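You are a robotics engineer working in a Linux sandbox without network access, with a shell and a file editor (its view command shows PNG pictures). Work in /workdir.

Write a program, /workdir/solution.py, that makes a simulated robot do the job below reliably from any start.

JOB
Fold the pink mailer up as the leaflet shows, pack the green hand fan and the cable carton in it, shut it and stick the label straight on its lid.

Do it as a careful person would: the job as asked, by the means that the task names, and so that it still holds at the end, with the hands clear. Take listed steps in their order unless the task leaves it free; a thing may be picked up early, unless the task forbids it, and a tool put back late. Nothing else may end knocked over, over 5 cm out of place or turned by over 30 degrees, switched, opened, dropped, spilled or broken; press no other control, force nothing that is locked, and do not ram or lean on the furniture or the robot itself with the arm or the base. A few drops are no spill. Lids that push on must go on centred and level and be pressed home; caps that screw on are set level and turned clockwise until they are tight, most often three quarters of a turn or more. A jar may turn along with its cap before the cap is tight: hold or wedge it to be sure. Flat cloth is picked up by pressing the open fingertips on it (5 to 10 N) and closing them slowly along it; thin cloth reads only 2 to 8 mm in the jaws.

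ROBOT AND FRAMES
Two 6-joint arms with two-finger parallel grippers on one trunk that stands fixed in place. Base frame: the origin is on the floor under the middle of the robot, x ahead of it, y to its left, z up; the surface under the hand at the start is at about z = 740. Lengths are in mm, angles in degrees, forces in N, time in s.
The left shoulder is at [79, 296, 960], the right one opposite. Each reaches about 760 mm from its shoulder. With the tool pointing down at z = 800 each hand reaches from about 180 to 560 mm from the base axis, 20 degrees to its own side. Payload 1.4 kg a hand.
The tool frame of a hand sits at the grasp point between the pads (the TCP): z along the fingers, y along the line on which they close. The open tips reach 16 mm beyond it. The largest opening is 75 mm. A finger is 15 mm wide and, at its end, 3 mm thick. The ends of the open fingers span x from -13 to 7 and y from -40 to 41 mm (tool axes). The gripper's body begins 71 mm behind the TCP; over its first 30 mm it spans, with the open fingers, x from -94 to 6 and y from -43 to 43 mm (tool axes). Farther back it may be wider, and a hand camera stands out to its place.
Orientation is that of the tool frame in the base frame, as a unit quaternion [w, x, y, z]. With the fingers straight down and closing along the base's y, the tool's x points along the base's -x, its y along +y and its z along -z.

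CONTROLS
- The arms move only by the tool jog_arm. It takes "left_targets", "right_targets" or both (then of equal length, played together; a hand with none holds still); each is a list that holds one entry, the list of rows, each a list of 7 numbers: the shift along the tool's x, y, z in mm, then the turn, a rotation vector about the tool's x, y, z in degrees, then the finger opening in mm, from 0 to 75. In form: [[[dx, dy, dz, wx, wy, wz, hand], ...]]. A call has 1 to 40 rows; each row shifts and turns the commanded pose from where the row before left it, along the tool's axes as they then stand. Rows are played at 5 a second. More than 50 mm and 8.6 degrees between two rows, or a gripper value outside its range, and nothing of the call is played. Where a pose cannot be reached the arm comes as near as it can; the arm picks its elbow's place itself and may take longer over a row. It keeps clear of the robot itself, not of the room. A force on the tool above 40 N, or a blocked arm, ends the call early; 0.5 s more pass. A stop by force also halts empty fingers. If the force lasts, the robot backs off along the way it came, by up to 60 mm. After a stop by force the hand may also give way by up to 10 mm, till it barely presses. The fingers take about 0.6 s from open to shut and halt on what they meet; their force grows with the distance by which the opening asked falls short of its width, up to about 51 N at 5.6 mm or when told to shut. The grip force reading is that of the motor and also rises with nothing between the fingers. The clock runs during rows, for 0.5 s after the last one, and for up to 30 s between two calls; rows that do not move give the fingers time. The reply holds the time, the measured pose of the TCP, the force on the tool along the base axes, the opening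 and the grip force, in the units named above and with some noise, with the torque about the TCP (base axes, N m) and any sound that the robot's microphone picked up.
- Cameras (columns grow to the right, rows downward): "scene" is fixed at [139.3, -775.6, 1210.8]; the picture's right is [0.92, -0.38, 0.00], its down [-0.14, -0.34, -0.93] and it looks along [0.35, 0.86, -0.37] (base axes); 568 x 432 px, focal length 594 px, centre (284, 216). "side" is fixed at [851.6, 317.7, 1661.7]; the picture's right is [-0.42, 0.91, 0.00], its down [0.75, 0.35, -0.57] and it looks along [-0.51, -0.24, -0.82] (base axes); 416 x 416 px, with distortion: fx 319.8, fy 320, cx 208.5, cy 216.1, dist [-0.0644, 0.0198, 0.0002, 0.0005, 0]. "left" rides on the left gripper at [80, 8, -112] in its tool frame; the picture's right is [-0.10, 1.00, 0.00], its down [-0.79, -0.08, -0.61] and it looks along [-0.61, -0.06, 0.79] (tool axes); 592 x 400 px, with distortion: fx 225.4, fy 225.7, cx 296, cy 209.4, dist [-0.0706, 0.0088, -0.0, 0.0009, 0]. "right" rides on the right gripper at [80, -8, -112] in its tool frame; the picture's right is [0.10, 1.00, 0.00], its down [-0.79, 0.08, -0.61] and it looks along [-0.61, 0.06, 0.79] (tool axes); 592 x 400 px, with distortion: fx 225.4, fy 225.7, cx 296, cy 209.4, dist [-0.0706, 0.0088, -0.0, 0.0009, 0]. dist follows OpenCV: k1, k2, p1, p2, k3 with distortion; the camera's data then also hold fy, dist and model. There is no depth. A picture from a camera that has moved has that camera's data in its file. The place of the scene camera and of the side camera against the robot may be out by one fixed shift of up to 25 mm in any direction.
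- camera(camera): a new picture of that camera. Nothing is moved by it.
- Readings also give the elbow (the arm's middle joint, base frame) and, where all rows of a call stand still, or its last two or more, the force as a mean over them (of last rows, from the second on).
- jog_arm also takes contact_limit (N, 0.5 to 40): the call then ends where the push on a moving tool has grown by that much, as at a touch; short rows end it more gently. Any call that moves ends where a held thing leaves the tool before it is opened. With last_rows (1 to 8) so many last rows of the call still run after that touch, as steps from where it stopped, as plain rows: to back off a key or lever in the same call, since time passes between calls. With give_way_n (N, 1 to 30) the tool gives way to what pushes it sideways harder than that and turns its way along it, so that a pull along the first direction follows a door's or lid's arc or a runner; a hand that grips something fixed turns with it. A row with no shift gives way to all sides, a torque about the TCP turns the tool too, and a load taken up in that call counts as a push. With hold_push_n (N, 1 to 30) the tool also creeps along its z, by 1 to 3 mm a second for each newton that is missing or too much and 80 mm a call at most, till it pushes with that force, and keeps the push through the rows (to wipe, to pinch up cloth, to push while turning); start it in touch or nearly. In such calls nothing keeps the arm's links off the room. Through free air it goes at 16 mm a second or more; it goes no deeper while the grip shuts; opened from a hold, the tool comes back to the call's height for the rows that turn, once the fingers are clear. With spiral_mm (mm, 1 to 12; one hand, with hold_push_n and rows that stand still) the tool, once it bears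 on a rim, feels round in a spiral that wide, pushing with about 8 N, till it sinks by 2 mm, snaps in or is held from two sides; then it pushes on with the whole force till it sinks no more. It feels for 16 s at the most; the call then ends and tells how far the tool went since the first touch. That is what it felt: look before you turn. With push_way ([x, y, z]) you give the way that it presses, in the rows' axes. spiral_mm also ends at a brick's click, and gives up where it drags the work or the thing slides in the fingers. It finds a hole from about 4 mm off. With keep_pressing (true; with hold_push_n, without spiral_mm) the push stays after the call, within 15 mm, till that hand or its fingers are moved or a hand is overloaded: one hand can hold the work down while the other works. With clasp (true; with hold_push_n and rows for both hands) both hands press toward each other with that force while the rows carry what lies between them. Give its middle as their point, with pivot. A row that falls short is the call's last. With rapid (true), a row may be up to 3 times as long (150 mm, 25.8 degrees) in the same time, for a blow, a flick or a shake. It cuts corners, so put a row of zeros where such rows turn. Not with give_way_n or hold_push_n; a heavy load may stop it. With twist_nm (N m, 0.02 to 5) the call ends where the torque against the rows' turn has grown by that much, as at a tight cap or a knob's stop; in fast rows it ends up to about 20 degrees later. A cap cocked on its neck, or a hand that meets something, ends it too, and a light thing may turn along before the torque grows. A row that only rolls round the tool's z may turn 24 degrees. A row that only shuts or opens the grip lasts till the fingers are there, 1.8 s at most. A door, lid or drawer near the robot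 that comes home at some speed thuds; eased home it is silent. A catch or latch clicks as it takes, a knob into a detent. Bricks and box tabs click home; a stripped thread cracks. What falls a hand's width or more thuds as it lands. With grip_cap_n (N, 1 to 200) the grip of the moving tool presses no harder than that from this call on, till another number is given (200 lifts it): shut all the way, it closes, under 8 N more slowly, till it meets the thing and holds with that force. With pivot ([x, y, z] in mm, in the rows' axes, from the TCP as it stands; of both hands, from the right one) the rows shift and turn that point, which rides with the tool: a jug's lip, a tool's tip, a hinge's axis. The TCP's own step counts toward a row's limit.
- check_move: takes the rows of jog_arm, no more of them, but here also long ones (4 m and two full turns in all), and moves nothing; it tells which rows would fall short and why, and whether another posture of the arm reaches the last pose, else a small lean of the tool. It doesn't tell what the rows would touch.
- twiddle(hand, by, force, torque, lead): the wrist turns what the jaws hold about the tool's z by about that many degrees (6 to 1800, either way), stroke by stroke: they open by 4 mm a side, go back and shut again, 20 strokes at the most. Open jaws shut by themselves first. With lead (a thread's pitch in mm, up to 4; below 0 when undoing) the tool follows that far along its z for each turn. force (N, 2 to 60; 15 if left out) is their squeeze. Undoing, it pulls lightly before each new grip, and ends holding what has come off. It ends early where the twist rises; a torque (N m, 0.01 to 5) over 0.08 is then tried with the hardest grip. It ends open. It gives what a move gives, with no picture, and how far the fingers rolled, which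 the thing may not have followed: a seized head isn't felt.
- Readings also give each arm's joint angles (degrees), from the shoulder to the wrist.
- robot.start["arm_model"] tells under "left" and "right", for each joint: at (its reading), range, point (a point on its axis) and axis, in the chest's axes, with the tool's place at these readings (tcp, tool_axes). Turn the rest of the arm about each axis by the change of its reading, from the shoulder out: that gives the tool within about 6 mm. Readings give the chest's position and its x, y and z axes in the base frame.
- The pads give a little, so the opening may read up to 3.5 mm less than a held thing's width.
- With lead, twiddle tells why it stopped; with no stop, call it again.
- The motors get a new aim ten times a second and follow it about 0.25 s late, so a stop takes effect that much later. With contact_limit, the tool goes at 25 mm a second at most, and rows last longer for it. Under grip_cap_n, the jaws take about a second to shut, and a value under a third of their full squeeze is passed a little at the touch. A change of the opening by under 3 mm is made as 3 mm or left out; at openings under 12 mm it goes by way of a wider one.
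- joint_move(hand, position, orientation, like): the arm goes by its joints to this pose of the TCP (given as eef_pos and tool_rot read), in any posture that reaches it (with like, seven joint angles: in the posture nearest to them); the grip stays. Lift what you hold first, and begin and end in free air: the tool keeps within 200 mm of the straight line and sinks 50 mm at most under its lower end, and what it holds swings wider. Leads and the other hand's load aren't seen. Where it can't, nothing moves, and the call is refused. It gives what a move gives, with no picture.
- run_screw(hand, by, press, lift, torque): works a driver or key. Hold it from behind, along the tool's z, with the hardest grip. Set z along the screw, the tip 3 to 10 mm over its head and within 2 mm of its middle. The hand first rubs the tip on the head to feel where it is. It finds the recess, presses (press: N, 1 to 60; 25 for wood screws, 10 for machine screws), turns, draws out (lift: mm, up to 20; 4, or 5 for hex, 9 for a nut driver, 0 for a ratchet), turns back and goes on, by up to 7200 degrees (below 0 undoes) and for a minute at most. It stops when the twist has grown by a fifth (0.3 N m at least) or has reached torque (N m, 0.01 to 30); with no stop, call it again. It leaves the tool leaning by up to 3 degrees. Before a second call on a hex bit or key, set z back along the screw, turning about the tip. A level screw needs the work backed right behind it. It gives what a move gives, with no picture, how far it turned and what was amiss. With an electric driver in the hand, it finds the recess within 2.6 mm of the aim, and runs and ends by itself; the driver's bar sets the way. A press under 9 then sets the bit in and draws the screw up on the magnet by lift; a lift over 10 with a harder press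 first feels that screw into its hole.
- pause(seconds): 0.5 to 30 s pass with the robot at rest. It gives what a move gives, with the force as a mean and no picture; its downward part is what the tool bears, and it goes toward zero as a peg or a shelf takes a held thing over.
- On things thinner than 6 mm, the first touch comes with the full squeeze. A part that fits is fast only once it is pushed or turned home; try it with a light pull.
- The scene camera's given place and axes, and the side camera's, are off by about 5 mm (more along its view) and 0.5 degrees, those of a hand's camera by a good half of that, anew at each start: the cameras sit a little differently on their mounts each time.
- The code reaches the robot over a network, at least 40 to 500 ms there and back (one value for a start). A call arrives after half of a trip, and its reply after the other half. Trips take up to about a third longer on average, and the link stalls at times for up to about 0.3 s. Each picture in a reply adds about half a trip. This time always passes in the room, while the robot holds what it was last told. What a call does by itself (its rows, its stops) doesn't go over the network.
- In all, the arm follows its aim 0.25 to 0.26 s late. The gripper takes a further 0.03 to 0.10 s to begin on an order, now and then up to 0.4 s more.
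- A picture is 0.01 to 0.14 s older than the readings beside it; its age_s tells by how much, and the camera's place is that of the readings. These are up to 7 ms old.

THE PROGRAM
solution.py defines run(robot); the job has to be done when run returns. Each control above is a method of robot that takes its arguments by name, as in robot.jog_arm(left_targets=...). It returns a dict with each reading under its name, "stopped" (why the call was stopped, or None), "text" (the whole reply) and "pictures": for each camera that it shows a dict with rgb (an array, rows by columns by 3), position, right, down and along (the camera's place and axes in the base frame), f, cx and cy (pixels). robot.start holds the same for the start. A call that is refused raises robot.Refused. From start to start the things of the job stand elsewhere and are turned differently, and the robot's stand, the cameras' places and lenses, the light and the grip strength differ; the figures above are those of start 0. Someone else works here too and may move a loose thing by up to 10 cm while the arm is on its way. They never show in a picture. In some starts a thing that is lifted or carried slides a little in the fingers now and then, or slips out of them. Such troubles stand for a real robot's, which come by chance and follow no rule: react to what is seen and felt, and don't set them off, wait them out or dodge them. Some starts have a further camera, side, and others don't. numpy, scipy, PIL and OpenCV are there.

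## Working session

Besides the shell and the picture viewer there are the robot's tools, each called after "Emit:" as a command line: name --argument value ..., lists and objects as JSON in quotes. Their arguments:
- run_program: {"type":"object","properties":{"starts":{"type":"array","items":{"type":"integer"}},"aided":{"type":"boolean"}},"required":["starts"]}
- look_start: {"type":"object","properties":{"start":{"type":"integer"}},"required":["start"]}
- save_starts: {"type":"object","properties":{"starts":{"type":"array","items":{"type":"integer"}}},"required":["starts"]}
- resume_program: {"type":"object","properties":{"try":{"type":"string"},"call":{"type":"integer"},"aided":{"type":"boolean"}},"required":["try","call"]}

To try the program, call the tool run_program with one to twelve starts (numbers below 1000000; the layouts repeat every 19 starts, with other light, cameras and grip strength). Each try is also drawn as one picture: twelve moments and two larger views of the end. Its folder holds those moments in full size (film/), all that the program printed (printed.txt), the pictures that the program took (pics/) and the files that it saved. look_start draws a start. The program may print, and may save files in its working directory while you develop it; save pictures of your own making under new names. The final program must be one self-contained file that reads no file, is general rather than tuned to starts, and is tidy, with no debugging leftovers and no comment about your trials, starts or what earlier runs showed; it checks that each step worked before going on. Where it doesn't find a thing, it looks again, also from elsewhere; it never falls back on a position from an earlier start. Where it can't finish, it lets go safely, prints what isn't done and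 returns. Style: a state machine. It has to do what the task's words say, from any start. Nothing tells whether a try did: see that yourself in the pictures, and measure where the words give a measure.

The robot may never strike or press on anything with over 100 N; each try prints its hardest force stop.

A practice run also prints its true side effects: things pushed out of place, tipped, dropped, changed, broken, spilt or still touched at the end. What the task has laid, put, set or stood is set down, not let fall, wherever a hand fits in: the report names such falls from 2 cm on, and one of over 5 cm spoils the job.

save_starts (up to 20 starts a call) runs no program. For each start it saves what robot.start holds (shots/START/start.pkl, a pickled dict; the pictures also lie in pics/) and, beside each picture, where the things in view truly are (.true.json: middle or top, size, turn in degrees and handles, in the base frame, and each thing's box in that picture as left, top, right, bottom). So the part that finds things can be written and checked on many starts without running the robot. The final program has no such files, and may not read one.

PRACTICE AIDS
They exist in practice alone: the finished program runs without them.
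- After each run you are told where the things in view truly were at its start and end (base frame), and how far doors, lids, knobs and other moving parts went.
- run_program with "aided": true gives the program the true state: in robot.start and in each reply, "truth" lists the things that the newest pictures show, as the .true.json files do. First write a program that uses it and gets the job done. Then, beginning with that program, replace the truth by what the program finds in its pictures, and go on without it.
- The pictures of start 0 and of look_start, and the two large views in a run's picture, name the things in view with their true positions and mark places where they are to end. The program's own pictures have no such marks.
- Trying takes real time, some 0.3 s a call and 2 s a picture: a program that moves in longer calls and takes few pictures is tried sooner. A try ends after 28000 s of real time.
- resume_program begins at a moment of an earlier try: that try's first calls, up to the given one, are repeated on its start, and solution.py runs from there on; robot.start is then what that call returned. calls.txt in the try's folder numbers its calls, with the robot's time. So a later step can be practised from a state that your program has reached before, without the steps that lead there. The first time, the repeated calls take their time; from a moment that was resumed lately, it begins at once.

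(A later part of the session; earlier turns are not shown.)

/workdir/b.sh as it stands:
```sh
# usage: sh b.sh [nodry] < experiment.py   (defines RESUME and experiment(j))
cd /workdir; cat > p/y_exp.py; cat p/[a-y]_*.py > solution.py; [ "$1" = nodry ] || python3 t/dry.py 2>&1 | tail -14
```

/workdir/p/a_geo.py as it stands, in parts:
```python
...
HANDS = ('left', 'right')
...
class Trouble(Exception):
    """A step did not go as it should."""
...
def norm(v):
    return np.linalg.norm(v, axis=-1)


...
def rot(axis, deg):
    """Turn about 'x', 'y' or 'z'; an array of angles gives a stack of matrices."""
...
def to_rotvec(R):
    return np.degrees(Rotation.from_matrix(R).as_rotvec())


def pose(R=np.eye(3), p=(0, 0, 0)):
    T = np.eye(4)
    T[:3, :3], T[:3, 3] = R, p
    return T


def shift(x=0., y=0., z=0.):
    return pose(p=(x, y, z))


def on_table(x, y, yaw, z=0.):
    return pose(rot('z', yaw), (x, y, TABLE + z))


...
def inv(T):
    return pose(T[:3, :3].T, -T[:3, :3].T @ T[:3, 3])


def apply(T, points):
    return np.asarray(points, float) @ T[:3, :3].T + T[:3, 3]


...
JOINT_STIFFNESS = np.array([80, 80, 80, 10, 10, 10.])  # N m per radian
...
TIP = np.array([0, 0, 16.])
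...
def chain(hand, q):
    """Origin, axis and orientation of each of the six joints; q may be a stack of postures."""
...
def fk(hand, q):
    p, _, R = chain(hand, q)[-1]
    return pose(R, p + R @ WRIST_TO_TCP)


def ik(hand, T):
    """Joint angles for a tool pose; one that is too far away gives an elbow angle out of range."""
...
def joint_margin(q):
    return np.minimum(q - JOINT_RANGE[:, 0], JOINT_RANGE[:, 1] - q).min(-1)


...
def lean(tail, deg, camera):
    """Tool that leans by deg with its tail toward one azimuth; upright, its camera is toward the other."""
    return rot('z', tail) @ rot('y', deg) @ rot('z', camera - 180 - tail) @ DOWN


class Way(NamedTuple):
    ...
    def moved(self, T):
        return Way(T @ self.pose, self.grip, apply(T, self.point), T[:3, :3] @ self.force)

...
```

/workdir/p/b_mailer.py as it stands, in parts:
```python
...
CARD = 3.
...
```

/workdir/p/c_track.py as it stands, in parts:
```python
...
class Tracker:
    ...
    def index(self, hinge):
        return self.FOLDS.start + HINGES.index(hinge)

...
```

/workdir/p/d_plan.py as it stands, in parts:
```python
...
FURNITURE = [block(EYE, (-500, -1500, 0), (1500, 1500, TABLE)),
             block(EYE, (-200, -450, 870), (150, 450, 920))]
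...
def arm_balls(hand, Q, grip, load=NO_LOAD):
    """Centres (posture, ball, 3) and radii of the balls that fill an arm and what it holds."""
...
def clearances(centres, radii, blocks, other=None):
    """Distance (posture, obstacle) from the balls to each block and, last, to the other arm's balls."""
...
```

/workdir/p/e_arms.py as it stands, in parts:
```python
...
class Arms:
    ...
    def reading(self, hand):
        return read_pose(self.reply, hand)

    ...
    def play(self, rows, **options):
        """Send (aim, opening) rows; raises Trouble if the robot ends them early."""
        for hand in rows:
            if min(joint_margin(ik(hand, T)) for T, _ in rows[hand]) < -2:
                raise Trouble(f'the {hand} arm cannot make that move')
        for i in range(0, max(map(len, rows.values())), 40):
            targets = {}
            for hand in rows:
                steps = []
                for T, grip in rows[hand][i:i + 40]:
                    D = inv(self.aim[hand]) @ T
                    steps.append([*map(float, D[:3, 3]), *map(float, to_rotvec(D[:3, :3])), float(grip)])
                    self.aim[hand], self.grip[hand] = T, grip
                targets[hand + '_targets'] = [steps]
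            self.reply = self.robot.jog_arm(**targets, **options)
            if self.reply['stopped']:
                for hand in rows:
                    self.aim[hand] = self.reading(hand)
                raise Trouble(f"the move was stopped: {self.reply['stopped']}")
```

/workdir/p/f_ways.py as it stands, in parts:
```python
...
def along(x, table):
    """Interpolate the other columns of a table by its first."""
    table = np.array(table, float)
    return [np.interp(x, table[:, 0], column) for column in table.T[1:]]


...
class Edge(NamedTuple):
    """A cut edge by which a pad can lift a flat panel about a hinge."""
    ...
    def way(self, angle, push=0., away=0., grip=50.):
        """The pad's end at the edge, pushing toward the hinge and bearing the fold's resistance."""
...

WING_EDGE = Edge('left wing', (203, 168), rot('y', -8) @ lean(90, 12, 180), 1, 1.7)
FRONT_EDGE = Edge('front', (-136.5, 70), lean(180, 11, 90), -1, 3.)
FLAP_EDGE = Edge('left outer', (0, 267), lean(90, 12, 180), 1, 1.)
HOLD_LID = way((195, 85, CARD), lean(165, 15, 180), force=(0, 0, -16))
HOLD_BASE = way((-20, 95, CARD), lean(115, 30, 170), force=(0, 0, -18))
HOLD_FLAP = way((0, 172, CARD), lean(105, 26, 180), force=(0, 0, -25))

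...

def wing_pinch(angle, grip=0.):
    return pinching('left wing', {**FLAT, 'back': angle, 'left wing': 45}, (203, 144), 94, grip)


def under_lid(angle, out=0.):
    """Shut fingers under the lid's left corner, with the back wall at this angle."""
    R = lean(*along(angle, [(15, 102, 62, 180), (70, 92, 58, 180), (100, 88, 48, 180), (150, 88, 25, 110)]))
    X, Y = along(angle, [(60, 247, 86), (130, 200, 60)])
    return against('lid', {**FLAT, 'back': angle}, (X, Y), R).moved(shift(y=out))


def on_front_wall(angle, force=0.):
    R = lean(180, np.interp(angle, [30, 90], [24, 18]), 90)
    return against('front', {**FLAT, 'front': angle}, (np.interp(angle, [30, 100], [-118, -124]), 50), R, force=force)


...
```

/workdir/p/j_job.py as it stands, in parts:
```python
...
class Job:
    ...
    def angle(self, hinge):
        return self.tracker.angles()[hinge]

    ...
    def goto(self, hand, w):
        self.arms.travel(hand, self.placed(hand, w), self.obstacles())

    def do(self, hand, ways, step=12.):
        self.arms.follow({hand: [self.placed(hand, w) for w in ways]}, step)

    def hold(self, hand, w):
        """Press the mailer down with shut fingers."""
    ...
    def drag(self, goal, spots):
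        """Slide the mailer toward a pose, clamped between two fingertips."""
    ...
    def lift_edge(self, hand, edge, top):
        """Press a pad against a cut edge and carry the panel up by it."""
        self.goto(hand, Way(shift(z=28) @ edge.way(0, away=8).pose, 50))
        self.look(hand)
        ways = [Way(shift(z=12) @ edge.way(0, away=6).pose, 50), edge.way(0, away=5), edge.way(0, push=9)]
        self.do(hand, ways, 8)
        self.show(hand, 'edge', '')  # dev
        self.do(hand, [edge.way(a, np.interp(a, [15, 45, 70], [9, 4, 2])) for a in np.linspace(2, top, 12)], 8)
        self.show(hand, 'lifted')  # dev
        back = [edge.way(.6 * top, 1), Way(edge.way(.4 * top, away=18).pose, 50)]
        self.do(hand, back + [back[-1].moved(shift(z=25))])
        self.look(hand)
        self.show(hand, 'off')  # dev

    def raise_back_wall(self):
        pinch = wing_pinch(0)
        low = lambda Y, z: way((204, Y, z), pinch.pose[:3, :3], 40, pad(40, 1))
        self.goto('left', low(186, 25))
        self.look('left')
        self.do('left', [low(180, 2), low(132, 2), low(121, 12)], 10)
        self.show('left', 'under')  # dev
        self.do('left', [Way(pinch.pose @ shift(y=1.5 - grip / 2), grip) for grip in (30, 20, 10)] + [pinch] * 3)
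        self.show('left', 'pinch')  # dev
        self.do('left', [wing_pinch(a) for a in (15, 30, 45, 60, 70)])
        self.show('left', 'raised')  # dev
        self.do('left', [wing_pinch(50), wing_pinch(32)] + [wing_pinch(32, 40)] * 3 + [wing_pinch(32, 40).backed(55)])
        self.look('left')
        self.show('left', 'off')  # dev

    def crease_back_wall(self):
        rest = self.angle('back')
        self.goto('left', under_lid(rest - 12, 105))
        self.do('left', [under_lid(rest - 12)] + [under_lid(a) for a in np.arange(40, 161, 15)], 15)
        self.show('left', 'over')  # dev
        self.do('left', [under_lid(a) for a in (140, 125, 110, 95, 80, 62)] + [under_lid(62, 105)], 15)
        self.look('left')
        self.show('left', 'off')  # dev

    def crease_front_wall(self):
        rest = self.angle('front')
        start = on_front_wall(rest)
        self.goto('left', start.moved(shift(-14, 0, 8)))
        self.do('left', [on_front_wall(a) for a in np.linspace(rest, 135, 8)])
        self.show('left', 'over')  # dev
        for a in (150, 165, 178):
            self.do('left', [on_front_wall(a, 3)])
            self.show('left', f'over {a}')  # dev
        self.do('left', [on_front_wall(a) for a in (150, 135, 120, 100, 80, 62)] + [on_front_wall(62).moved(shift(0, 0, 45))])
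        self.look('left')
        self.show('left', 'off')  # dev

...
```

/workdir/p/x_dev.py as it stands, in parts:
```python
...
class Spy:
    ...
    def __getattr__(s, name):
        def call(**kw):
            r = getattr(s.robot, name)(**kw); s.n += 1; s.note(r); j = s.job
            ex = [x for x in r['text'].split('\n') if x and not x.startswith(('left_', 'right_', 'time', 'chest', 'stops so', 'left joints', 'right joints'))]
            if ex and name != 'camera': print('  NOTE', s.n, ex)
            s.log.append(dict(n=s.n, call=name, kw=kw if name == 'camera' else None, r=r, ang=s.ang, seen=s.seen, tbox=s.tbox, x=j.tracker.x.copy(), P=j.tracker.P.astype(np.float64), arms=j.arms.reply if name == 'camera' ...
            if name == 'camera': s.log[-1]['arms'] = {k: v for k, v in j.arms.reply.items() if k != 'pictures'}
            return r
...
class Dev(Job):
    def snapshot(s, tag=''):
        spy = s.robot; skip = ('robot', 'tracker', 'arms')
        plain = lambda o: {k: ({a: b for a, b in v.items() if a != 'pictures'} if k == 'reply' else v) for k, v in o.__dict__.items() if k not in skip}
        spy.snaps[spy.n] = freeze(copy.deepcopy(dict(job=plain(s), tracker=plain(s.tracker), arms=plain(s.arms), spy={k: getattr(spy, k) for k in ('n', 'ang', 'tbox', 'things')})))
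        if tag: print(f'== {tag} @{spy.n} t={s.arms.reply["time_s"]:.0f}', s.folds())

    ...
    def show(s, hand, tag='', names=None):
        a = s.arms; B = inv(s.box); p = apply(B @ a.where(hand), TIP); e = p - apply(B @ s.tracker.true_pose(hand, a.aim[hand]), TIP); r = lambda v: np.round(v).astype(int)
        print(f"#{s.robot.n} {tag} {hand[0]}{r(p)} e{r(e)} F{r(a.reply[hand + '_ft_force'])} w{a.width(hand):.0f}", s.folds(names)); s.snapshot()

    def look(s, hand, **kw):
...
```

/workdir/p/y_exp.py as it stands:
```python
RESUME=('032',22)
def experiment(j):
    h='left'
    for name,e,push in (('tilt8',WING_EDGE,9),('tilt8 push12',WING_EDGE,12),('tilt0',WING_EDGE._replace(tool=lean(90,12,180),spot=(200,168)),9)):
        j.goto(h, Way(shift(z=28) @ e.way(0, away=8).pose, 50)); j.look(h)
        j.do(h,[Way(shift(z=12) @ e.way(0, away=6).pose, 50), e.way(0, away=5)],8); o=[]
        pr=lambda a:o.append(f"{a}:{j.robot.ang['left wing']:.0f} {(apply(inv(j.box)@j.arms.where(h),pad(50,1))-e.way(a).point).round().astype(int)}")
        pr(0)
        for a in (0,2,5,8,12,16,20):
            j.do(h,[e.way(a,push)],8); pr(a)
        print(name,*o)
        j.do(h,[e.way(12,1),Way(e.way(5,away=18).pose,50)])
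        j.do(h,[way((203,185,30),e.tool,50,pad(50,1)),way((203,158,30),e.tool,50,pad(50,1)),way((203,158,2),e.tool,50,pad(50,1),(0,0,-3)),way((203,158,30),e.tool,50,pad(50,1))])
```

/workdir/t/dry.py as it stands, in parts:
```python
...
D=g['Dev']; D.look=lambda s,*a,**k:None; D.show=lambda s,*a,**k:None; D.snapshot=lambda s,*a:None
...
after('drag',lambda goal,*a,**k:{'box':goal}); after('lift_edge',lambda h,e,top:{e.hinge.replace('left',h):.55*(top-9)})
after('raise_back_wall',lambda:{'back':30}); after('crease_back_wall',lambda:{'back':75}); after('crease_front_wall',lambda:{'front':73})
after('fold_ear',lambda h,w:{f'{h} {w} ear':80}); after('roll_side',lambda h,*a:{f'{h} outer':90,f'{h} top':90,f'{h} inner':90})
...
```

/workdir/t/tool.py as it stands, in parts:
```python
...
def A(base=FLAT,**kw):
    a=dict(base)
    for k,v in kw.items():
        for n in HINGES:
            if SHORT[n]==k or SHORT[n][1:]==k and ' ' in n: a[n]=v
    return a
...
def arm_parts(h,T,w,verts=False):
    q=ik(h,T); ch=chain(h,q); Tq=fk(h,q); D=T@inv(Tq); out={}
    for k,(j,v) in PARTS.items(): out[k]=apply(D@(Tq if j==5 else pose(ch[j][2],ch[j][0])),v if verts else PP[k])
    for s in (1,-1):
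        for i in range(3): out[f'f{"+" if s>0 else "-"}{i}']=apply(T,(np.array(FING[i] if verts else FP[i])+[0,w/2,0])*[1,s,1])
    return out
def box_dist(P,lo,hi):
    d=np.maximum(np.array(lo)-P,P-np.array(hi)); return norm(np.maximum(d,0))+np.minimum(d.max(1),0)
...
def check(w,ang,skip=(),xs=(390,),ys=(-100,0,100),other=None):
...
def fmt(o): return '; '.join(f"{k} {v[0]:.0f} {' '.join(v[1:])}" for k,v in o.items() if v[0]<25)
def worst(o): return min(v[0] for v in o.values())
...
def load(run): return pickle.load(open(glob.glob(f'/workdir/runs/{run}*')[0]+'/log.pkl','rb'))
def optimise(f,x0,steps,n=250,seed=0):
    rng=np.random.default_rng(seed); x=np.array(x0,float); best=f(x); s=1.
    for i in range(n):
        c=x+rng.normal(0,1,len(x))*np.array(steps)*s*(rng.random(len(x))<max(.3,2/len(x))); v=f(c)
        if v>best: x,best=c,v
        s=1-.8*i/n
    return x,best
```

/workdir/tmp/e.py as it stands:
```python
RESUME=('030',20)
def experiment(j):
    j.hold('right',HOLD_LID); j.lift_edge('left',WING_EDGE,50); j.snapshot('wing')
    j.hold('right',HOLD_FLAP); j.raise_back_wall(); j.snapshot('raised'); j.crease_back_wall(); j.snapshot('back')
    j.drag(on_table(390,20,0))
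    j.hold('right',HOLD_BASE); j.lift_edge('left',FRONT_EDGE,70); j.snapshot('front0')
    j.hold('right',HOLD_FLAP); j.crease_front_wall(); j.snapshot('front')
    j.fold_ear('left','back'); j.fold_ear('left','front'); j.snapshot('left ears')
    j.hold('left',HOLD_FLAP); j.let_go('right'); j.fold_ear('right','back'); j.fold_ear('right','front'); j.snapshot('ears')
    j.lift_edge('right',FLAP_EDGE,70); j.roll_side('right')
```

View /workdir/tmp/a.png

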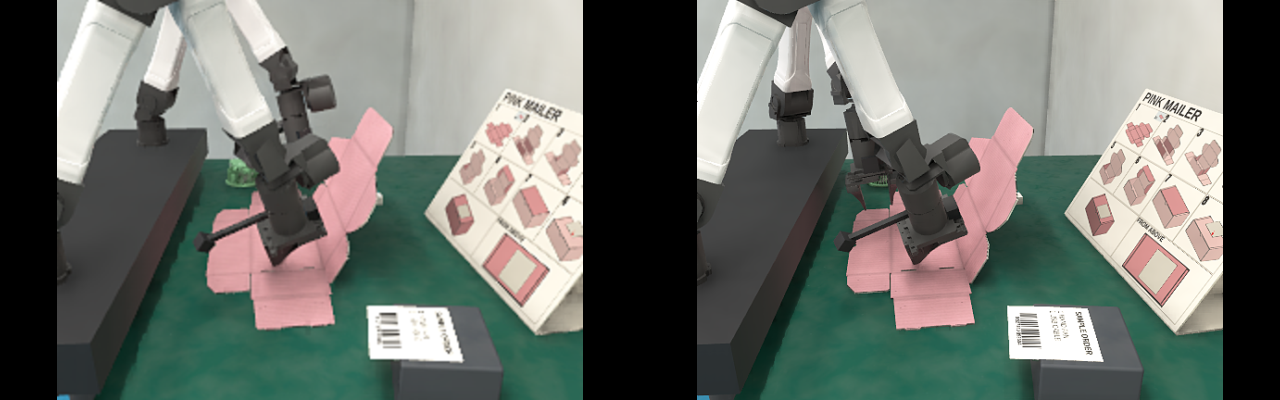

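```bash
cd /workdir && sh b.sh nodry <<'E'
RESUME=('032',43)
def experiment(j):
    a=j.arms; out=[]
    def probe(tag,T0,d,grip):
        poses=[a.aim['left']]+[shift(*np.array(d)*i)@T0 for i in range(39)]
        rows=[[*map(float,D[:3,3]),*map(float,to_rotvec(D[:3,:3])),grip] for D in [inv(A)@B for A,B in zip(poses,poses[1:])]]
        r=j.robot.robot.check_move(left_targets=[rows]); print(tag,r['text'][:230].replace('\n',' | ')); out.append((tag,T0,d,grip,r['text']))
    probe('edge',pose(lean(180,11,90),(330,80,790)),(-4,0,0),50.)
    probe('down90',pose(lean(180,0,90),(330,80,760)),(-4,0,0),50.)
    probe('down180',pose(lean(180,0,180),(380,160,760)),(-4,0,0),0.)
    probe('down250',pose(lean(180,0,250),(300,160,760)),(-4,0,0),0.)
    probe('lean30',pose(lean(180,30,90),(360,100,760)),(-4,0,0),0.)
    pickle.dump(out,open('probe.pkl','wb'))
E
```

```text
(no output)
```

Emit:
resume_program --try "runs/032_start2" --call 43 --aided true

```text
start 2: the program ran to its end; ended at 101 s after 5 calls; force stops 0; side effects: mb right side is still touched; picture: runs/034_start2/film.png
truly, at the start (base frame, mm): pink mailer middle [318.0, -10.0, 741.0], turned -92.0 degrees; green hand fan middle [248.0, 391.0, 761.0], turned -166.0 degrees; pink mailer inside top [322.0, -10.0, 743.0], turned -92.0 degrees; cable carton middle [532.0, 304.0, 749.0], turned -173.0 degrees; label middle [503.0, -377.0, 815.0], turned -97.0 degrees; pink mailer left inner wall middle [325.0, 222.0, 741.0], turned to 0.0 degrees (shut 90.0, open 0.0); pink mailer left wall top middle [324.0, 182.0, 741.0], turned to 0.0 degrees (shut 90.0, open 0.0); pink mailer left outer wall middle [322.0, 141.0, 741.0], turned to 0.0 degrees (shut 90.0, open 0.0); pink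 mailer left back ear middle [420.0, 125.0, 741.0], turned to 0.0 degrees (shut 90.0, open 0.0); pink mailer right front ear middle [216.0, -144.0, 741.0], turned to -0.0 degrees (shut 90.0, open 0.0); pink mailer right outer wall middle [313.0, -160.0, 741.0], turned to -0.0 degrees (shut 90.0, open 0.0); pink mailer left front ear middle [224.0, 131.0, 741.0], turned to -0.0 degrees (shut 90.0, open 0.0); pink mailer front wall middle [219.0, -7.0, 741.0], turned to 0.0 degrees (shut 90.0, open 0.0); pink mailer right wall top middle [312.0, -201.0, 741.0], turned to 0.0 degrees (shut 90.0, open 0.0); pink mailer right back ear middle [412.0, -150.0, 741.0], turned to 0.0 degrees (shut 90.0, open 0.0); pink mailer right inner wall middle [311.0, -242.0, 741.0], turned to 0.0 degrees (shut 90.0, open 0.0)
truly, at the end (base frame, mm): pink mailer middle [319.0, 8.0, 741.0], turned -88.0 degrees; green hand fan middle [248.0, 391.0, 761.0], turned -166.0 degrees; pink mailer inside top [323.0, 8.0, 743.0], turned -88.0 degrees; cable carton middle [537.0, 202.0, 749.0], turned -173.0 degrees; label middle [503.0, -377.0, 815.0], turned -97.0 degrees; pink mailer right wall top middle [327.0, -184.0, 741.0], turned to 1.3 degrees (shut 90.0, open 0.0); pink mailer right outer wall middle [326.0, -143.0, 741.0], turned to -0.1 degrees (shut 90.0, open 0.0); pink mailer right inner wall middle [329.0, -224.0, 742.0], turned to 0.1 degrees (shut 90.0, open 0.0); pink mailer right back ear middle [400.0, -126.0, 775.0], turned to -1.2 degrees (shut 90.0, open 0.0); pink mailer left lid wing middle [407.0, 140.0, 872.0], turned to 20.2 degrees (shut 90.0, open 0.0); pink mailer right front ear middle [227.0, -134.0, 742.0], turned to 1.3 degrees (shut 90.0, open 0.0); pink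 mailer right lid wing middle [427.0, -118.0, 870.0], turned to 1.1 degrees (shut 90.0, open 0.0); pink mailer left back ear middle [388.0, 149.0, 775.0], turned to -1.2 degrees (shut 90.0, open 0.0); pink mailer back wall middle [394.0, 11.0, 777.0], turned to 69.2 degrees (shut 90.0, open 0.0); pink mailer front wall middle [220.0, 4.0, 742.0], turned to 0.0 degrees (shut 90.0, open 0.0); pink mailer tuck flap middle [447.0, 14.0, 960.0], turned to -1.1 degrees (shut 90.0, open 0.0)
truly, parts that move: pink mailer left inner wall turns from 90 (shut) to 0 (open) degrees: 0 at the start, 0 to 0.1 on the way, 0.1 at the end; pink mailer left wall top turns from 90 (shut) to 0 (open) degrees: 0 at the start, -0.1 to 0 on the way, -0.1 at the end; pink mailer left outer wall turns from 90 (shut) to 0 (open) degrees: 0 at the start, 0 to 0 on the way, 0 at the end; pink mailer left back ear turns from 90 (shut) to 0 (open) degrees: 0 at the start, -1.2 to 0 on the way, -1.2 at the end; pink mailer right front ear turns from 90 (shut) to 0 (open) degrees: -0 at the start, -0 to 1.7 on the way, 1.3 at the end; pink mailer right outer wall turns from 90 (shut) to 0 (open) degrees: -0 at the start, -0.1 to 1.7 on the way, -0.1 at the end; pink mailer left front ear turns from 90 (shut) to 0 (open) degrees: -0 at the start, -0 to -0 on the way, 0 at the end; pink mailer front wall turns from 90 (shut) to 0 (open) degrees: 0 at the start, 0 to 0 on the way, 0 at the end
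edge left hand would fall short: row 30, 31, 32, 33, 34, 35, 36, 37, 38, 39 (row 30: the arm would meet the robot's body; short by 6.0 mm and 0.0 degrees; no clear posture reaches the last pose from here; it does with the tool turned b
down90 left hand would fall short: row 33, 34, 35, 36, 37, 38, 39 (row 33: the arm would meet the robot's body; short by 5.0 mm and 0.0 degrees; no clear posture reaches the last pose from here; it does with the tool turned by [0.0, 30.0
down180 every row is in reach
down250 left hand would fall short: row 26, 27, 28, 29, 30, 31, 32, 33, 34, 35, 36, 37, 38, 39 (row 26: the arm would meet the robot's body; short by 7.0 mm and 0.0 degrees; no clear posture reaches the last pose from here)
lean30 left hand would fall short: row 29, 30, 31, 32, 33, 34, 35, 36, 37, 38, 39 (row 29: the arm would meet the robot's body; short by 5.0 mm and 0.0 degrees; no clear posture reaches the last pose from here)
== end @43 t=98 back=69 lid=20? Lwin=20 box[319, 8, 741, 3, 0]
```

```bash
cd /workdir/t && cat > o5.py <<'E'
from tool import *
out=pickle.load(open('../runs/034_start2/probe.pkl','rb'))
for (tag,T0,d,grip,txt),row in zip(out,(30,33,39,26,29)):
    T=shift(*np.array(d)*(row-1.5))@T0; P=arm_parts('left',T,grip)
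    print(tag,T[:3,3],sorted([(round(box_dist(V,(-200,-450,870),(150,450,920)).min()),k) for k,V in P.items()])[:4], clearances(*arm_balls('left',ik('left',T),grip),FURNITURE[1:]).round())
E
python3 o5.py
```

```text
edge [216.  80. 790.] [(10, 'rail'), (11, 'barrel'), (20, 'cam'), (31, 'f-2')] [[10.]]
down90 [204.  80. 760.] [(25, 'barrel'), (29, 'rail'), (34, 'cam'), (45, 'yawm')] [[23.]]
down180 [230. 160. 760.] [(-16, 'cam'), (0, 'boom'), (78, 'rail'), (88, 'f+2')] [[-25.]]
down250 [202. 160. 760.] [(-2, 'cam'), (20, 'boom'), (29, 'rail'), (39, 'barrel')] [[-4.]]
lean30 [250. 100. 760.] [(-14, 'barrel'), (3, 'yawm'), (6, 'pitch'), (14, 'cam')] [[-21.]]
```

```bash
cd /workdir && sed -i "s/FRONT_EDGE = Edge('front', (-136.5, 70)/FRONT_EDGE = Edge('front', (-136.5, 45)/" p/f_ways.py && cd t && cat > o4.py <<'E'
from tool import *
angs=[A(back=70,lid=10,win=20),A(back=88,lid=15,win=20)]
def mk(x): return way((x[0],x[1],CARD),lean(x[2],x[3],x[4]))
def f(x,v=0):
    H=mk(x); o=[check(H,a,skip=('base',),ys=(-100,0),xs=(380,)) for a in angs]
    o+=[check(FRONT_EDGE.way(a),A(front=a),skip=('front',),other=H,ys=(50,),xs=(380,)) for a in (0,65)]
    if v: [print(fmt(k)) for k in o]
    return min(22,*[worst({k:(w[0]*(2 if k=='table' else 1),) for k,w in k_.items()}) for k_ in o])-.1*abs(x[1]+45)-.1*x[3]
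x,b=optimise(f,(0,40,120,35,170),(15,12,12,6,20),120); print(x,b); f(x,1)
E
time python3 o4.py
```

```text
[ -1.2 -43.1 118.2   6.2 199.4] -0.80672164515645
lim 2 q2 y-100; card 0 f-2 back
lim 2 q2 y-100; card 0 rail back
card 24 f+0 base; hand 13 rail cam
hand 1 f+1 boom
real	0m6.774s
user	0m6.892s
sys	0m0.060s
```

```bash
cd /workdir/t && python3 - <<'E'
s=open('o4.py').read()
s=s.replace("-.1*abs(x[1]+45)-.1*x[3]","-.12*max(x[1],0)-.1*x[3]-max(abs(x[0])-45,0)")
s=s.replace("x,b=optimise(f,(0,40,120,35,170),(15,12,12,6,20),120); print(x,b); f(x,1)","for x0 in ((0,70,120,35,170),(0,50,110,35,90),(-20,50,130,30,120),(10,40,100,45,180)):\n    x,b=optimise(f,x0,(15,12,12,6,20),160); print(x,b); f(x,1)")
open('o4.py','w').write(s)
E
time python3 o4.py
```

```text
[  6.2 -14.  105.   -3.9 233.1] 0.3864083220435779
lim 1 q2 y-100; card 0 rail lid
lim 1 q2 y-100; card 0 rail back
card 24 f+0 base
hand 4 yawm fore
[  4.4 -13.4 119.    6.9  96.2] -0.6926765816316519
lim 2 q2 y-100; card 20 yawm lid
lim 2 q2 y-100; card 0 rail lid
card 24 f+0 base
hand 1 f+0 rail
[-31.4 -49.7 148.4  11.6 117.8] 0.33469263559429674
lim 4 q2 y-100; card 23 f-0 front
lim 4 q2 y-100; card 8 yawm Rwin
card 24 f+0 base; hand 2 pitch fore
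hand 1 rail barrel
[ 34.2 -23.4 101.7   7.5 212.4] -0.7477077841678521
lim 5 q2 y-100; card 0 rail back
lim 5 q2 y-100; card 0 rail back
card 24 f+0 base
hand 1 f+1 cam
real	0m24.938s
user	0m25.043s
sys	0m0.076s
```

```bash
cd /workdir/t && python3 - <<'E'
s=open('o4.py').read()
s=s.replace("return min(22,","return 3*min(16,").replace("-.1*x[3]","-.03*x[3]").replace("ys=(-100,0)","ys=(-80,0)")
open('o4.py','w').write(s)
E
time python3 o4.py
```

```text
[  4.6 -16.   93.6  -9.7 241.6] 0.29029124054565764
lim 5 q2 y-80; card 0 rail lid
lim 5 q2 y-80; card 0 rail back
card 24 f+0 base
hand 4 yawm fore
[-10.3  72.7 113.   46.1 102.8] 37.88606011045032
table 18 f-1; card 19 cam Linn
table 18 f-1; card 18 yawm Lwin
card 24 f+0 base; hand 17 f+2 rail
hand 17 f+2 rail
[-31.5  60.8 131.5  37.8 195.7] 39.569670800081084
table 21 f+1; card 18 f+0 front
table 21 f+1; card 18 yawm Lwin
card 24 f+0 base; hand 16 f+2 rail

[ 32.7 -19.3 101.7   2.8 209.3] -0.08429625590717364
lim 0 q2 y-80; card 0 f+1 back
lim 0 q2 y-80; card 0 rail back
card 24 f+0 base
hand 1 f+2 cam
real	0m25.712s
user	0m25.825s
sys	0m0.068s
```

```bash
cd /workdir && python3 - <<'E'
s=open('p/f_ways.py').read()
s=s.replace("HOLD_BASE = way((-20, 95, CARD), lean(115, 30, 170), force=(0, 0, -18))","HOLD_BASE = way((-30, 62, CARD), lean(131, 38, 195), force=(-3, 0, -22))")
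open('p/f_ways.py','w').write(s)
E
sh b.sh <<'E'
RESUME=('032',43)
def experiment(j):
    j.drag(on_table(390,20,0),[(0,267),(-92,167)]); j.snapshot('B')
    j.hold('right',HOLD_BASE); j.lift_edge('left',FRONT_EDGE,70); j.snapshot('front0')
    j.hold('right',HOLD_FLAP); j.crease_front_wall(); j.snapshot('front')
E
```

```text
ease [[44, 49], [15, 20]]
lag {'left': array([0., 0., 0.]), 'right': array([0., 0., 0.])}  box[319, 8, 741, 3, 0]
dry done, t=53
'let_go' table -6 r f-1
```

Emit:
resume_program --try "runs/032_start2" --call 43 --aided true

```text
start 2: the program ran to its end; ended at 149 s after 22 calls; force stops 0; side effects: none; picture: runs/035_start2/film.png
truly, at the start (base frame, mm): pink mailer middle [318.0, -10.0, 741.0], turned -92.0 degrees; green hand fan middle [248.0, 391.0, 761.0], turned -166.0 degrees; pink mailer inside top [322.0, -10.0, 743.0], turned -92.0 degrees; cable carton middle [532.0, 304.0, 749.0], turned -173.0 degrees; label middle [503.0, -377.0, 815.0], turned -97.0 degrees; pink mailer left inner wall middle [325.0, 222.0, 741.0], turned to 0.0 degrees (shut 90.0, open 0.0); pink mailer left wall top middle [324.0, 182.0, 741.0], turned to 0.0 degrees (shut 90.0, open 0.0); pink mailer left outer wall middle [322.0, 141.0, 741.0], turned to 0.0 degrees (shut 90.0, open 0.0); pink mailer left back ear middle [420.0, 125.0, 741.0], turned to 0.0 degrees (shut 90.0, open 0.0); pink mailer right front ear middle [216.0, -144.0, 741.0], turned to -0.0 degrees (shut 90.0, open 0.0); pink mailer right outer wall middle [313.0, -160.0, 741.0], turned to -0.0 degrees (shut 90.0, open 0.0); pink mailer left front ear middle [224.0, 131.0, 741.0], turned to -0.0 degrees (shut 90.0, open 0.0); pink mailer front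 wall middle [219.0, -7.0, 741.0], turned to 0.0 degrees (shut 90.0, open 0.0); pink mailer right wall top middle [312.0, -201.0, 741.0], turned to 0.0 degrees (shut 90.0, open 0.0); pink mailer right back ear middle [412.0, -150.0, 741.0], turned to 0.0 degrees (shut 90.0, open 0.0); pink mailer right inner wall middle [311.0, -242.0, 741.0], turned to 0.0 degrees (shut 90.0, open 0.0)
truly, at the end (base frame, mm): pink mailer middle [380.0, 10.0, 741.0], turned -97.0 degrees; green hand fan middle [248.0, 391.0, 761.0], turned -166.0 degrees; pink mailer inside top [384.0, 10.0, 743.0], turned -97.0 degrees; cable carton middle [537.0, 202.0, 749.0], turned -173.0 degrees; label middle [503.0, -377.0, 815.0], turned -97.0 degrees; pink mailer right outer wall middle [362.0, -140.0, 742.0], turned to 0.0 degrees (shut 90.0, open 0.0); pink mailer right wall top middle [357.0, -180.0, 742.0], turned to 0.9 degrees (shut 90.0, open 0.0); pink mailer right back ear middle [441.0, -136.0, 773.0], turned to -1.1 degrees (shut 90.0, open 0.0); pink mailer right inner wall middle [352.0, -220.0, 743.0], turned to 1.0 degrees (shut 90.0, open 0.0); pink mailer front wall middle [282.0, 22.0, 742.0], turned to 0.0 degrees (shut 90.0, open 0.0); pink mailer right front ear middle [267.0, -115.0, 742.0], turned to 1.2 degrees (shut 90.0, open 0.0); pink mailer left front ear middle [300.0, 159.0, 742.0], turned to 0.0 degrees (shut 90.0, open 0.0); pink mailer right lid wing middle [481.0, -133.0, 864.0], turned to 1.1 degrees (shut 90.0, open 0.0); pink mailer back wall middle [458.0, 1.0, 775.0], turned to 62.9 degrees (shut 90.0, open 0.0); pink mailer left outer wall middle [399.0, 160.0, 741.0], turned to -0.0 degrees (shut 90.0, open 0.0); pink mailer left wall top middle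 [404.0, 201.0, 742.0], turned to 0.2 degrees (shut 90.0, open 0.0)
truly, parts that move: pink mailer left inner wall turns from 90 (shut) to 0 (open) degrees: 0 at the start, 0 to 0.3 on the way, 0.3 at the end; pink mailer left wall top turns from 90 (shut) to 0 (open) degrees: 0 at the start, 0 to 0.2 on the way, 0.2 at the end; pink mailer left outer wall turns from 90 (shut) to 0 (open) degrees: 0 at the start, 0 to 0.5 on the way, -0 at the end; pink mailer left back ear turns from 90 (shut) to 0 (open) degrees: 0 at the start, -1.2 to 0 on the way, -1.2 at the end; pink mailer right front ear turns from 90 (shut) to 0 (open) degrees: -0 at the start, -0 to 1.4 on the way, 1.2 at the end; pink mailer right outer wall turns from 90 (shut) to 0 (open) degrees: -0 at the start, -0.1 to 2 on the way, 0 at the end; pink mailer left front ear turns from 90 (shut) to 0 (open) degrees: -0 at the start, -0 to -0 on the way, 0 at the end; pink mailer front wall turns from 90 (shut) to 0 (open) degrees: 0 at the start, 0 to 0 on the way, 0 at the end
ease [[44, 49], [15, 20]]
lag {'left': array([29.8,  0. , -0. ]), 'right': array([27.5, -0. , -0. ])}  box[365, 13, 741, 1, 0]
#54 drag l[  1 276  34] e[-3  0 -3] F[ 3  1 -2] w0  box[379, 16, 741, -4, 0]
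== B @54 t=117 back=69? lid=20? Lwin=20? box[379, 16, 741, -4, 0]
  NOTE 56 ["right hand out of reach, approached as far as the arm can: row 8 (row 8: the arm would meet the robot's body; short by 10.0 mm and 2.0 degrees)"]
#56 hold r[-35 -65   6] e[108  99  71] F[1 2 3] w0  box[376, 15, 741, -4, 0]
#59 edge l[-63  27  22] e[-2  0  1] F[-2  4  2] w50  box[382, 11, 741, -7, 0]
#60 lifted l[-45  40  82] e[0 1 1] F[-2  0  0] w50 back=63 lid=5 Lwin=20? box[382, 11, 741, -7, 0]
#62 off l[-129   45   71] e[ 0  4 -2] F[-1  1 -1] w50 back=63 lid=5 Lwin=20? box[382, 11, 741, -7, 0]
== front0 @62 t=139 back=63 lid=5 Lwin=20? box[382, 11, 741, -7, 0]
#65 hold r[  19 -153   11] e[74 73 50] F[0 0 2] w0  box[380, 10, 741, -7, 0]
TROUBLE 65 no free way for the left arm ['experiment', 'crease_front_wall', 'goto', 'travel', 'find_path']
== end @65 t=148 back=63 lid=5 Lwin=20? box[380, 10, 741, -7, 0]
```

```bash
cd /workdir/t && cat >> tool.py <<'E'
def aim_of(w,B):
    w=w.moved(B); q=ik('left',w.pose); tq=np.array([ax@np.cross(w.point-o,w.force) for o,ax,_ in chain('left',q)]); q2=q+np.degrees(tq/1000/JOINT_STIFFNESS); T=fk('left',q2)
    return norm(apply(T,TIP)-apply(w.pose,TIP)),joint_margin(q2),clearances(*arm_balls('left',q2,w.grip),FURNITURE[1:]).min()
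E
cat > o4.py <<'E'
from tool import *
def mk(x): return way((x[0],x[1],CARD),lean(x[2],x[3],x[4]),force=(0,0,-20))
def f(x,v=0):
    H=mk(x); o=[check(H,A(back=35,lid=5,win=20),skip=('base',),ys=(-80,0),xs=(365,))]
    o+=[check(FRONT_EDGE.way(a),A(front=a),skip=('front',),other=H,ys=(50,),xs=(365,)) for a in (0,60)]
    am=np.array([aim_of(H,on_table(365,y,0)) for y in (-80,0)])
    if v: [print(fmt(k)) for k in o]; print(am)
    return 3*min(16,am[:,1:].min(),*[worst({k:(w[0]*(2 if k=='table' else 1),) for k,w in k_.items()}) for k_ in o])-.12*max(x[1],-45)-.1*am[:,0].max()-max(abs(x[0])-45,0)
for x0 in ((40,60,90,15,170),(45,40,60,20,120),(40,50,100,25,90)):
    x,b=optimise(f,x0,(15,12,20,6,25),200); print(x,b); f(x,1)
for a in (12,16,20,30,45,70,100,130,160): print(a,fmt(check(under_lid(a),A(back=a,Lwin=20,front=25),skip=('lid','Lwin'),xs=(365,),ys=(0,100),other=HOLD_FLAP)))
E
time python3 o4.py
```

```text
[ 25.1   7.4  86.3  12.1 143.8] 38.730654577270634
card 19 rail lid
card 24 f+0 base
hand 17 yawm fore
[[ 83.9  34.3 143.9]
 [ 67.9  48.2 139.7]]
[ 17.2  22.   58.3  10.1 130.5] 38.03903149991624
lim 24 q2 y-80; card 21 rail lid
card 24 f+0 base
hand 16 yawm fore
[[ 73.2  27.  162.5]
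 [ 57.9  43.5 160.1]]
[ 30.3  -6.7  65.2  20.9 110.5] 39.949983272432235
lim 21 q2 y-80; card 23 f+0 back
card 24 f+0 base
hand 17 yawm fore
[[ 88.5  24.4 160.3]
 [ 71.6  43.4 199.7]]
12 lim -51 q2 y100; table 17 rail; card 1 rail Lwin
16 lim -46 q2 y100; card 3 rail Lwin
20 lim -49 q2 y100; card 5 f-0 tuck
30 lim -49 q2 y100; card 6 f-0 tuck
45 lim -20 q2 y100; card 6 f-0 tuck
70 lim 16 q3 y100; card 4 f-0 tuck
100 card 8 f-1 tuck
130 
160 
real	0m31.807s
user	0m31.778s
sys	0m0.080s
```

```bash
cd /workdir && python3 - <<'E'
s=open('p/e_arms.py').read()
s=s.replace('''            if self.reply['stopped']:
                for hand in rows:
                    self.aim[hand] = self.reading(hand)
                raise Trouble(f"the move was stopped: {self.reply['stopped']}")''','''            if self.reply['stopped'] or 'out of reach' in self.reply['text']:
                self.aim = {h: self.reading(h) for h in HANDS}
                raise Trouble(f"the move was stopped: {self.reply['stopped'] or 'out of reach'}")''')
open('p/e_arms.py','w').write(s)
s=open('p/x_dev.py').read()
s=s.replace("x=j.tracker.x.copy(), P=j.tracker.P.astype(np.float64),","x=j.tracker.x.copy(), P=j.tracker.P.astype(np.float64) if name == 'camera' else None, aim=dict(j.arms.aim), rows=kw,")
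open('p/x_dev.py','w').write(s)
E
cd t; cat > o4.py <<'E'
from tool import *
def mk(x): return way((x[0],x[1],CARD),lean(x[2],x[3],x[4]),force=(0,0,-20))
def f(x,v=0):
    H=mk(x); o=[check(H,A(back=55,lid=5,win=20),skip=('base',),ys=(-80,0),xs=(365,))]
    o+=[check(FRONT_EDGE.way(a),A(front=a),skip=('front',),other=H,ys=(50,),xs=(365,)) for a in (0,60)]
    am=np.array([aim_of(H,on_table(365,y,0)) for y in (-80,0)])
    if v: [print(fmt(k)) for k in o]; print(am)
    return 3*min(16,am[:,1:].min(),*[worst({k:(w[0]*(2 if k=='table' else 1),) for k,w in k_.items()}) for k_ in o])-.12*max(x[1],-45)-.1*am[:,0].max()-max(abs(x[0])-45,0)
for x0 in ((10,30,80,15,120),(15,20,60,20,100)):
    x,b=optimise(f,x0,(15,12,20,6,25),200); print(x,b); f(x,1)
for a in (12,20,30,45,70,100): print(a,fmt(check(under_lid(a),A(back=a,Lwin=20),skip=('lid','Lwin'),xs=(318,),ys=(0,100),other=HOLD_FLAP)))
for a in (40,55): print(a,fmt(check(under_lid(a),A(back=a,Lwin=20),skip=('lid','Lwin'),xs=(365,),ys=(0,100),other=HOLD_FLAP)))
print(aim_of(HOLD_FLAP,on_table(365,-50,0)),aim_of(HOLD_FLAP,on_table(318,0,0)),aim_of(HOLD_LID,on_table(318,-50,0)))
E
time python3 o4.py
```

```text
[ 10.4  29.9  63.2  17.7 108.6] 36.92585358650923
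card 17 rail lid
card 24 f+0 base
hand 16 yawm fore
[[ 74.9  39.8 177.1]
 [ 59.1  48.7 183.9]]
[ 12.5  16.5  60.   20.2 102.1] 38.142156487379125
card 16 yawm lid
card 24 f+0 base
hand 16 yawm fore
[[ 78.8  37.  174. ]
 [ 62.3  46.5 198.3]]
12 table 17 rail; card 1 rail Lwin
20 card 5 f-0 tuck
30 card 6 f-0 tuck
45 card 6 f-0 tuck
70 lim 25 q3 y100; card 4 f-0 tuck
100 card 8 f-1 tuck
40 lim -33 q2 y100; card 6 f-0 tuck
55 lim 11 q3 y100; card 4 f-0 tuck
(np.float64(86.1165412605658), np.float64(50.53460877426329), np.float64(73.11028823852807)) (np.float64(66.05560556566367), np.float64(37.004912695429226), np.float64(34.303074420544405)) (np.float64(82.45487738622911), np.float64(38.464869284029774), np.float64(207.3814450522053))
real	0m18.052s
user	0m18.061s
sys	0m0.082s
```

```bash
cd /workdir && python3 - <<'E'
s=open('p/f_ways.py').read()
s=s.replace("HOLD_BASE = way((-30, 62, CARD), lean(131, 38, 195), force=(-3, 0, -22))","HOLD_MIDDLE = way((10, 22, CARD), lean(62, 19, 105), force=(-3, 0, -20))\nHOLD_SIDE = way((-35, 100, CARD), lean(112, 38, 170), force=(0, -2, -14))")
s=s.replace("HOLD_FLAP = way((0, 172, CARD), lean(105, 26, 180), force=(0, 0, -25))","HOLD_FLAP = way((0, 177, CARD), lean(105, 22, 180), force=(0, 0, -22))")
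s=s.replace("WING_EDGE = Edge('left wing', (203, 168), rot('y', -8) @ lean(90, 12, 180), 1, 1.7)","WING_EDGE = Edge('left wing', (200, 168), lean(90, 12, 180), 1, 2.5)")
a=s.index('def wing_pinch('); b=s.index('def under_lid(')
s=s[:a]+s[b:]
s=s.replace('''    X, Y = along(angle, [(60, 247, 86), (130, 200, 60)])''','''    X, Y = along(angle, [(20, 247, 86), (45, 236, 86), (60, 236, 86), (130, 200, 60)])''')
s=s.replace("[(15, 102, 62, 180), (70, 92, 58, 180),","[(15, 102, 62, 180), (40, 104, 62, 180), (70, 92, 58, 180),")
s=s.replace('''def on_front_wall(''','''def under_wing(X, Y, z):
    """Shut fingers that lie low, to slip under the bent wing."""
    return way((X, Y, z), lean(102, 62, 180), force=(0, 0, -1. * (z < 4)))


def on_front_wall(''')
open('p/f_ways.py','w').write(s)
s=open('p/j_job.py').read()
a=s.index('    def raise_back_wall('); b=s.index('    def crease_front_wall(')
s=s[:a]+'''    def raise_back_wall(self):
        self.goto('left', under_wing(220, 186, 25))
        self.look('left')
        self.do('left', [under_wing(220, 180, 2), under_wing(225, 128, 2), under_wing(236, 112, 22)], 10)
        self.show('left', 'under')  # dev
        self.do('left', [under_lid(15)], 10)
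        self.show('left', 'lid')  # dev
        self.do('left', [under_lid(a) for a in np.linspace(25, 118, 8)], 15)
        self.show('left', 'raised')  # dev
        self.do('left', [under_lid(a) for a in (100, 80, 60, 42)] + [under_lid(42, 105)], 15)
        self.look('left')
        self.show('left', 'off')  # dev

    def crease_back_wall(self):
        rest = self.angle('back')
        self.goto('left', under_lid(rest - 10, 105))
        self.look('left')
        self.do('left', [under_lid(a) for a in np.linspace(rest - 10, 150, 9)], 15)
        self.show('left', 'over')  # dev
        for a in (162, 172, 180):
            self.do('left', [under_lid(a)], 15)
            self.show('left', f'over {a}')  # dev
        self.do('left', [under_lid(a) for a in (160, 140, 125, 110, 95, 80, 68)] + [under_lid(68, 105)], 15)
        self.look('left')
        self.show('left', 'off')  # dev

'''+s[b:]
s=s.replace("np.interp(a, [15, 45, 70], [9, 4, 2])","np.interp(a, [20, 45, 70], [9, 5, 2])")
open('p/j_job.py','w').write(s)
s=open('t/dry.py').read()
s=s.replace("{'back':30}","{'back':55}").replace("{'back':75}","{'back':85}").replace("{'front':73}","{'front':85}")
open('t/dry.py','w').write(s)
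E
cd t; cat > o4.py <<'E'
from tool import *
for a in (0,60,90,118): print(a,fmt(check(HOLD_SIDE,A(back=a,lid=8),skip=('base',),xs=(318,),ys=(-100,0))))
print(aim_of(HOLD_SIDE,on_table(318,0,0)),aim_of(HOLD_SIDE,on_table(318,-100,0)))
for a in (90,130,150,168): print(a,fmt(check(HOLD_FLAP,A(back=a,lid=8),skip=('Lout','Ltop','Linn'),xs=(365,),ys=(-100,0))))
for a in (40,55,150,170): print(a,fmt(check(under_lid(a),A(back=a,Lwin=20,front=25),skip=('lid','Lwin','tuck'),xs=(365,),ys=(0,100),other=HOLD_FLAP)))
E
python3 o4.py; cd ..; sh b.sh <<'E'
RESUME=('030',20)
def experiment(j):
    j.drag(on_table(312,20,0),[(0,267),(92,167)]); j.snapshot('A')
    j.hold('right',HOLD_LID); j.lift_edge('left',WING_EDGE,55); j.snapshot('wing')
    j.hold('right',HOLD_SIDE); j.raise_back_wall(); j.snapshot('raised')
    j.drag(on_table(362,20,0),[(0,267),(-92,167)]); j.snapshot('B')
    j.hold('right',HOLD_MIDDLE); j.lift_edge('left',FRONT_EDGE,62); j.snapshot('front0')
    j.hold('right',HOLD_FLAP); j.crease_back_wall(); j.snapshot('back'); j.crease_front_wall(); j.snapshot('front')
E
```

```text
0 lim 24 q2 y0; table 21 f+1; card 5 f+0 Lout
60 lim 24 q2 y0; table 21 f+1; card 5 f+0 Lout
90 lim 24 q2 y0; table 21 f+1; card 5 f+0 Lout
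118 lim 24 q2 y0; table 21 f+1; card 0 rail Lwin
(np.float64(49.99386006094365), np.float64(22.352296984906815), np.float64(30.56303175553728)) (np.float64(68.42068450577408), np.float64(33.84699928420355), np.float64(39.160929199574866))
90 card 11 rail Lwin
130 card 2 rail Lwin
150 card 12 f-0 Lbe
168 card 9 f-0 Lbe
40 card 6 rail Lwin
55 card 16 rail Lwin
150 
170 card 15 f-0 front
ease [[47, 47], [52, 53]]
lag {'left': array([0., 0., 0.]), 'right': array([0., 0., 0.])}  box[331, 8, 741, -1, 0]
ease [[47, 47], [17, 14]]
lag {'left': array([0., 0., 0.]), 'right': array([0., 0., 0.])}  box[331, 8, 741, -1, 0]
dry done, t=135
'let_go' plate 2 r cam
'raise_back_wall' table -5 l rail
'crease_front_wall' plate -12 l barrel
```

```bash
cd /workdir && python3 - <<'E'
s=open('p/f_ways.py').read()
s=s.replace("\nHOLD_SIDE = way((-35, 100, CARD), lean(112, 38, 170), force=(0, -2, -14))","")
s=s.replace("lean(105, 22, 180), force=(0, 0, -22)","lean(100, 28, 175), force=(0, 0, -20)")
s=s.replace("return way((X, Y, z), lean(102, 62, 180), force","return way((X, Y, z), lean(102, 54, 180), force")
s=s.replace("np.interp(angle, [30, 90], [24, 18])","np.interp(angle, [30, 90], [10, 18])").replace("[-118, -124]","[-112, -124]")
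open('p/f_ways.py','w').write(s)
s=open('p/j_job.py').read()
s=s.replace("under_wing(225, 128, 2), under_wing(236, 112, 22)]","under_wing(222, 146, 2), under_wing(232, 118, 20)]")
open('p/j_job.py','w').write(s)
E
sed -i 's/HOLD_SIDE/HOLD_FLAP/' p/y_exp.py; cp p/y_exp.py tmp/e.py; sh b.sh < tmp/e.py
```

```text
ease [[47, 47], [52, 53]]
lag {'left': array([0., 0., 0.]), 'right': array([0., 0., 0.])}  box[331, 8, 741, -1, 0]
ease [[47, 47], [17, 14]]
lag {'left': array([0., 0., 0.]), 'right': array([0., 0., 0.])}  box[331, 8, 741, -1, 0]
TROUBLE 62 no free way for the left arm ['experiment', 'new', 'crease_front_wall', 'goto', 'travel2', 'travel', 'find_path']
dry done, t=117
```

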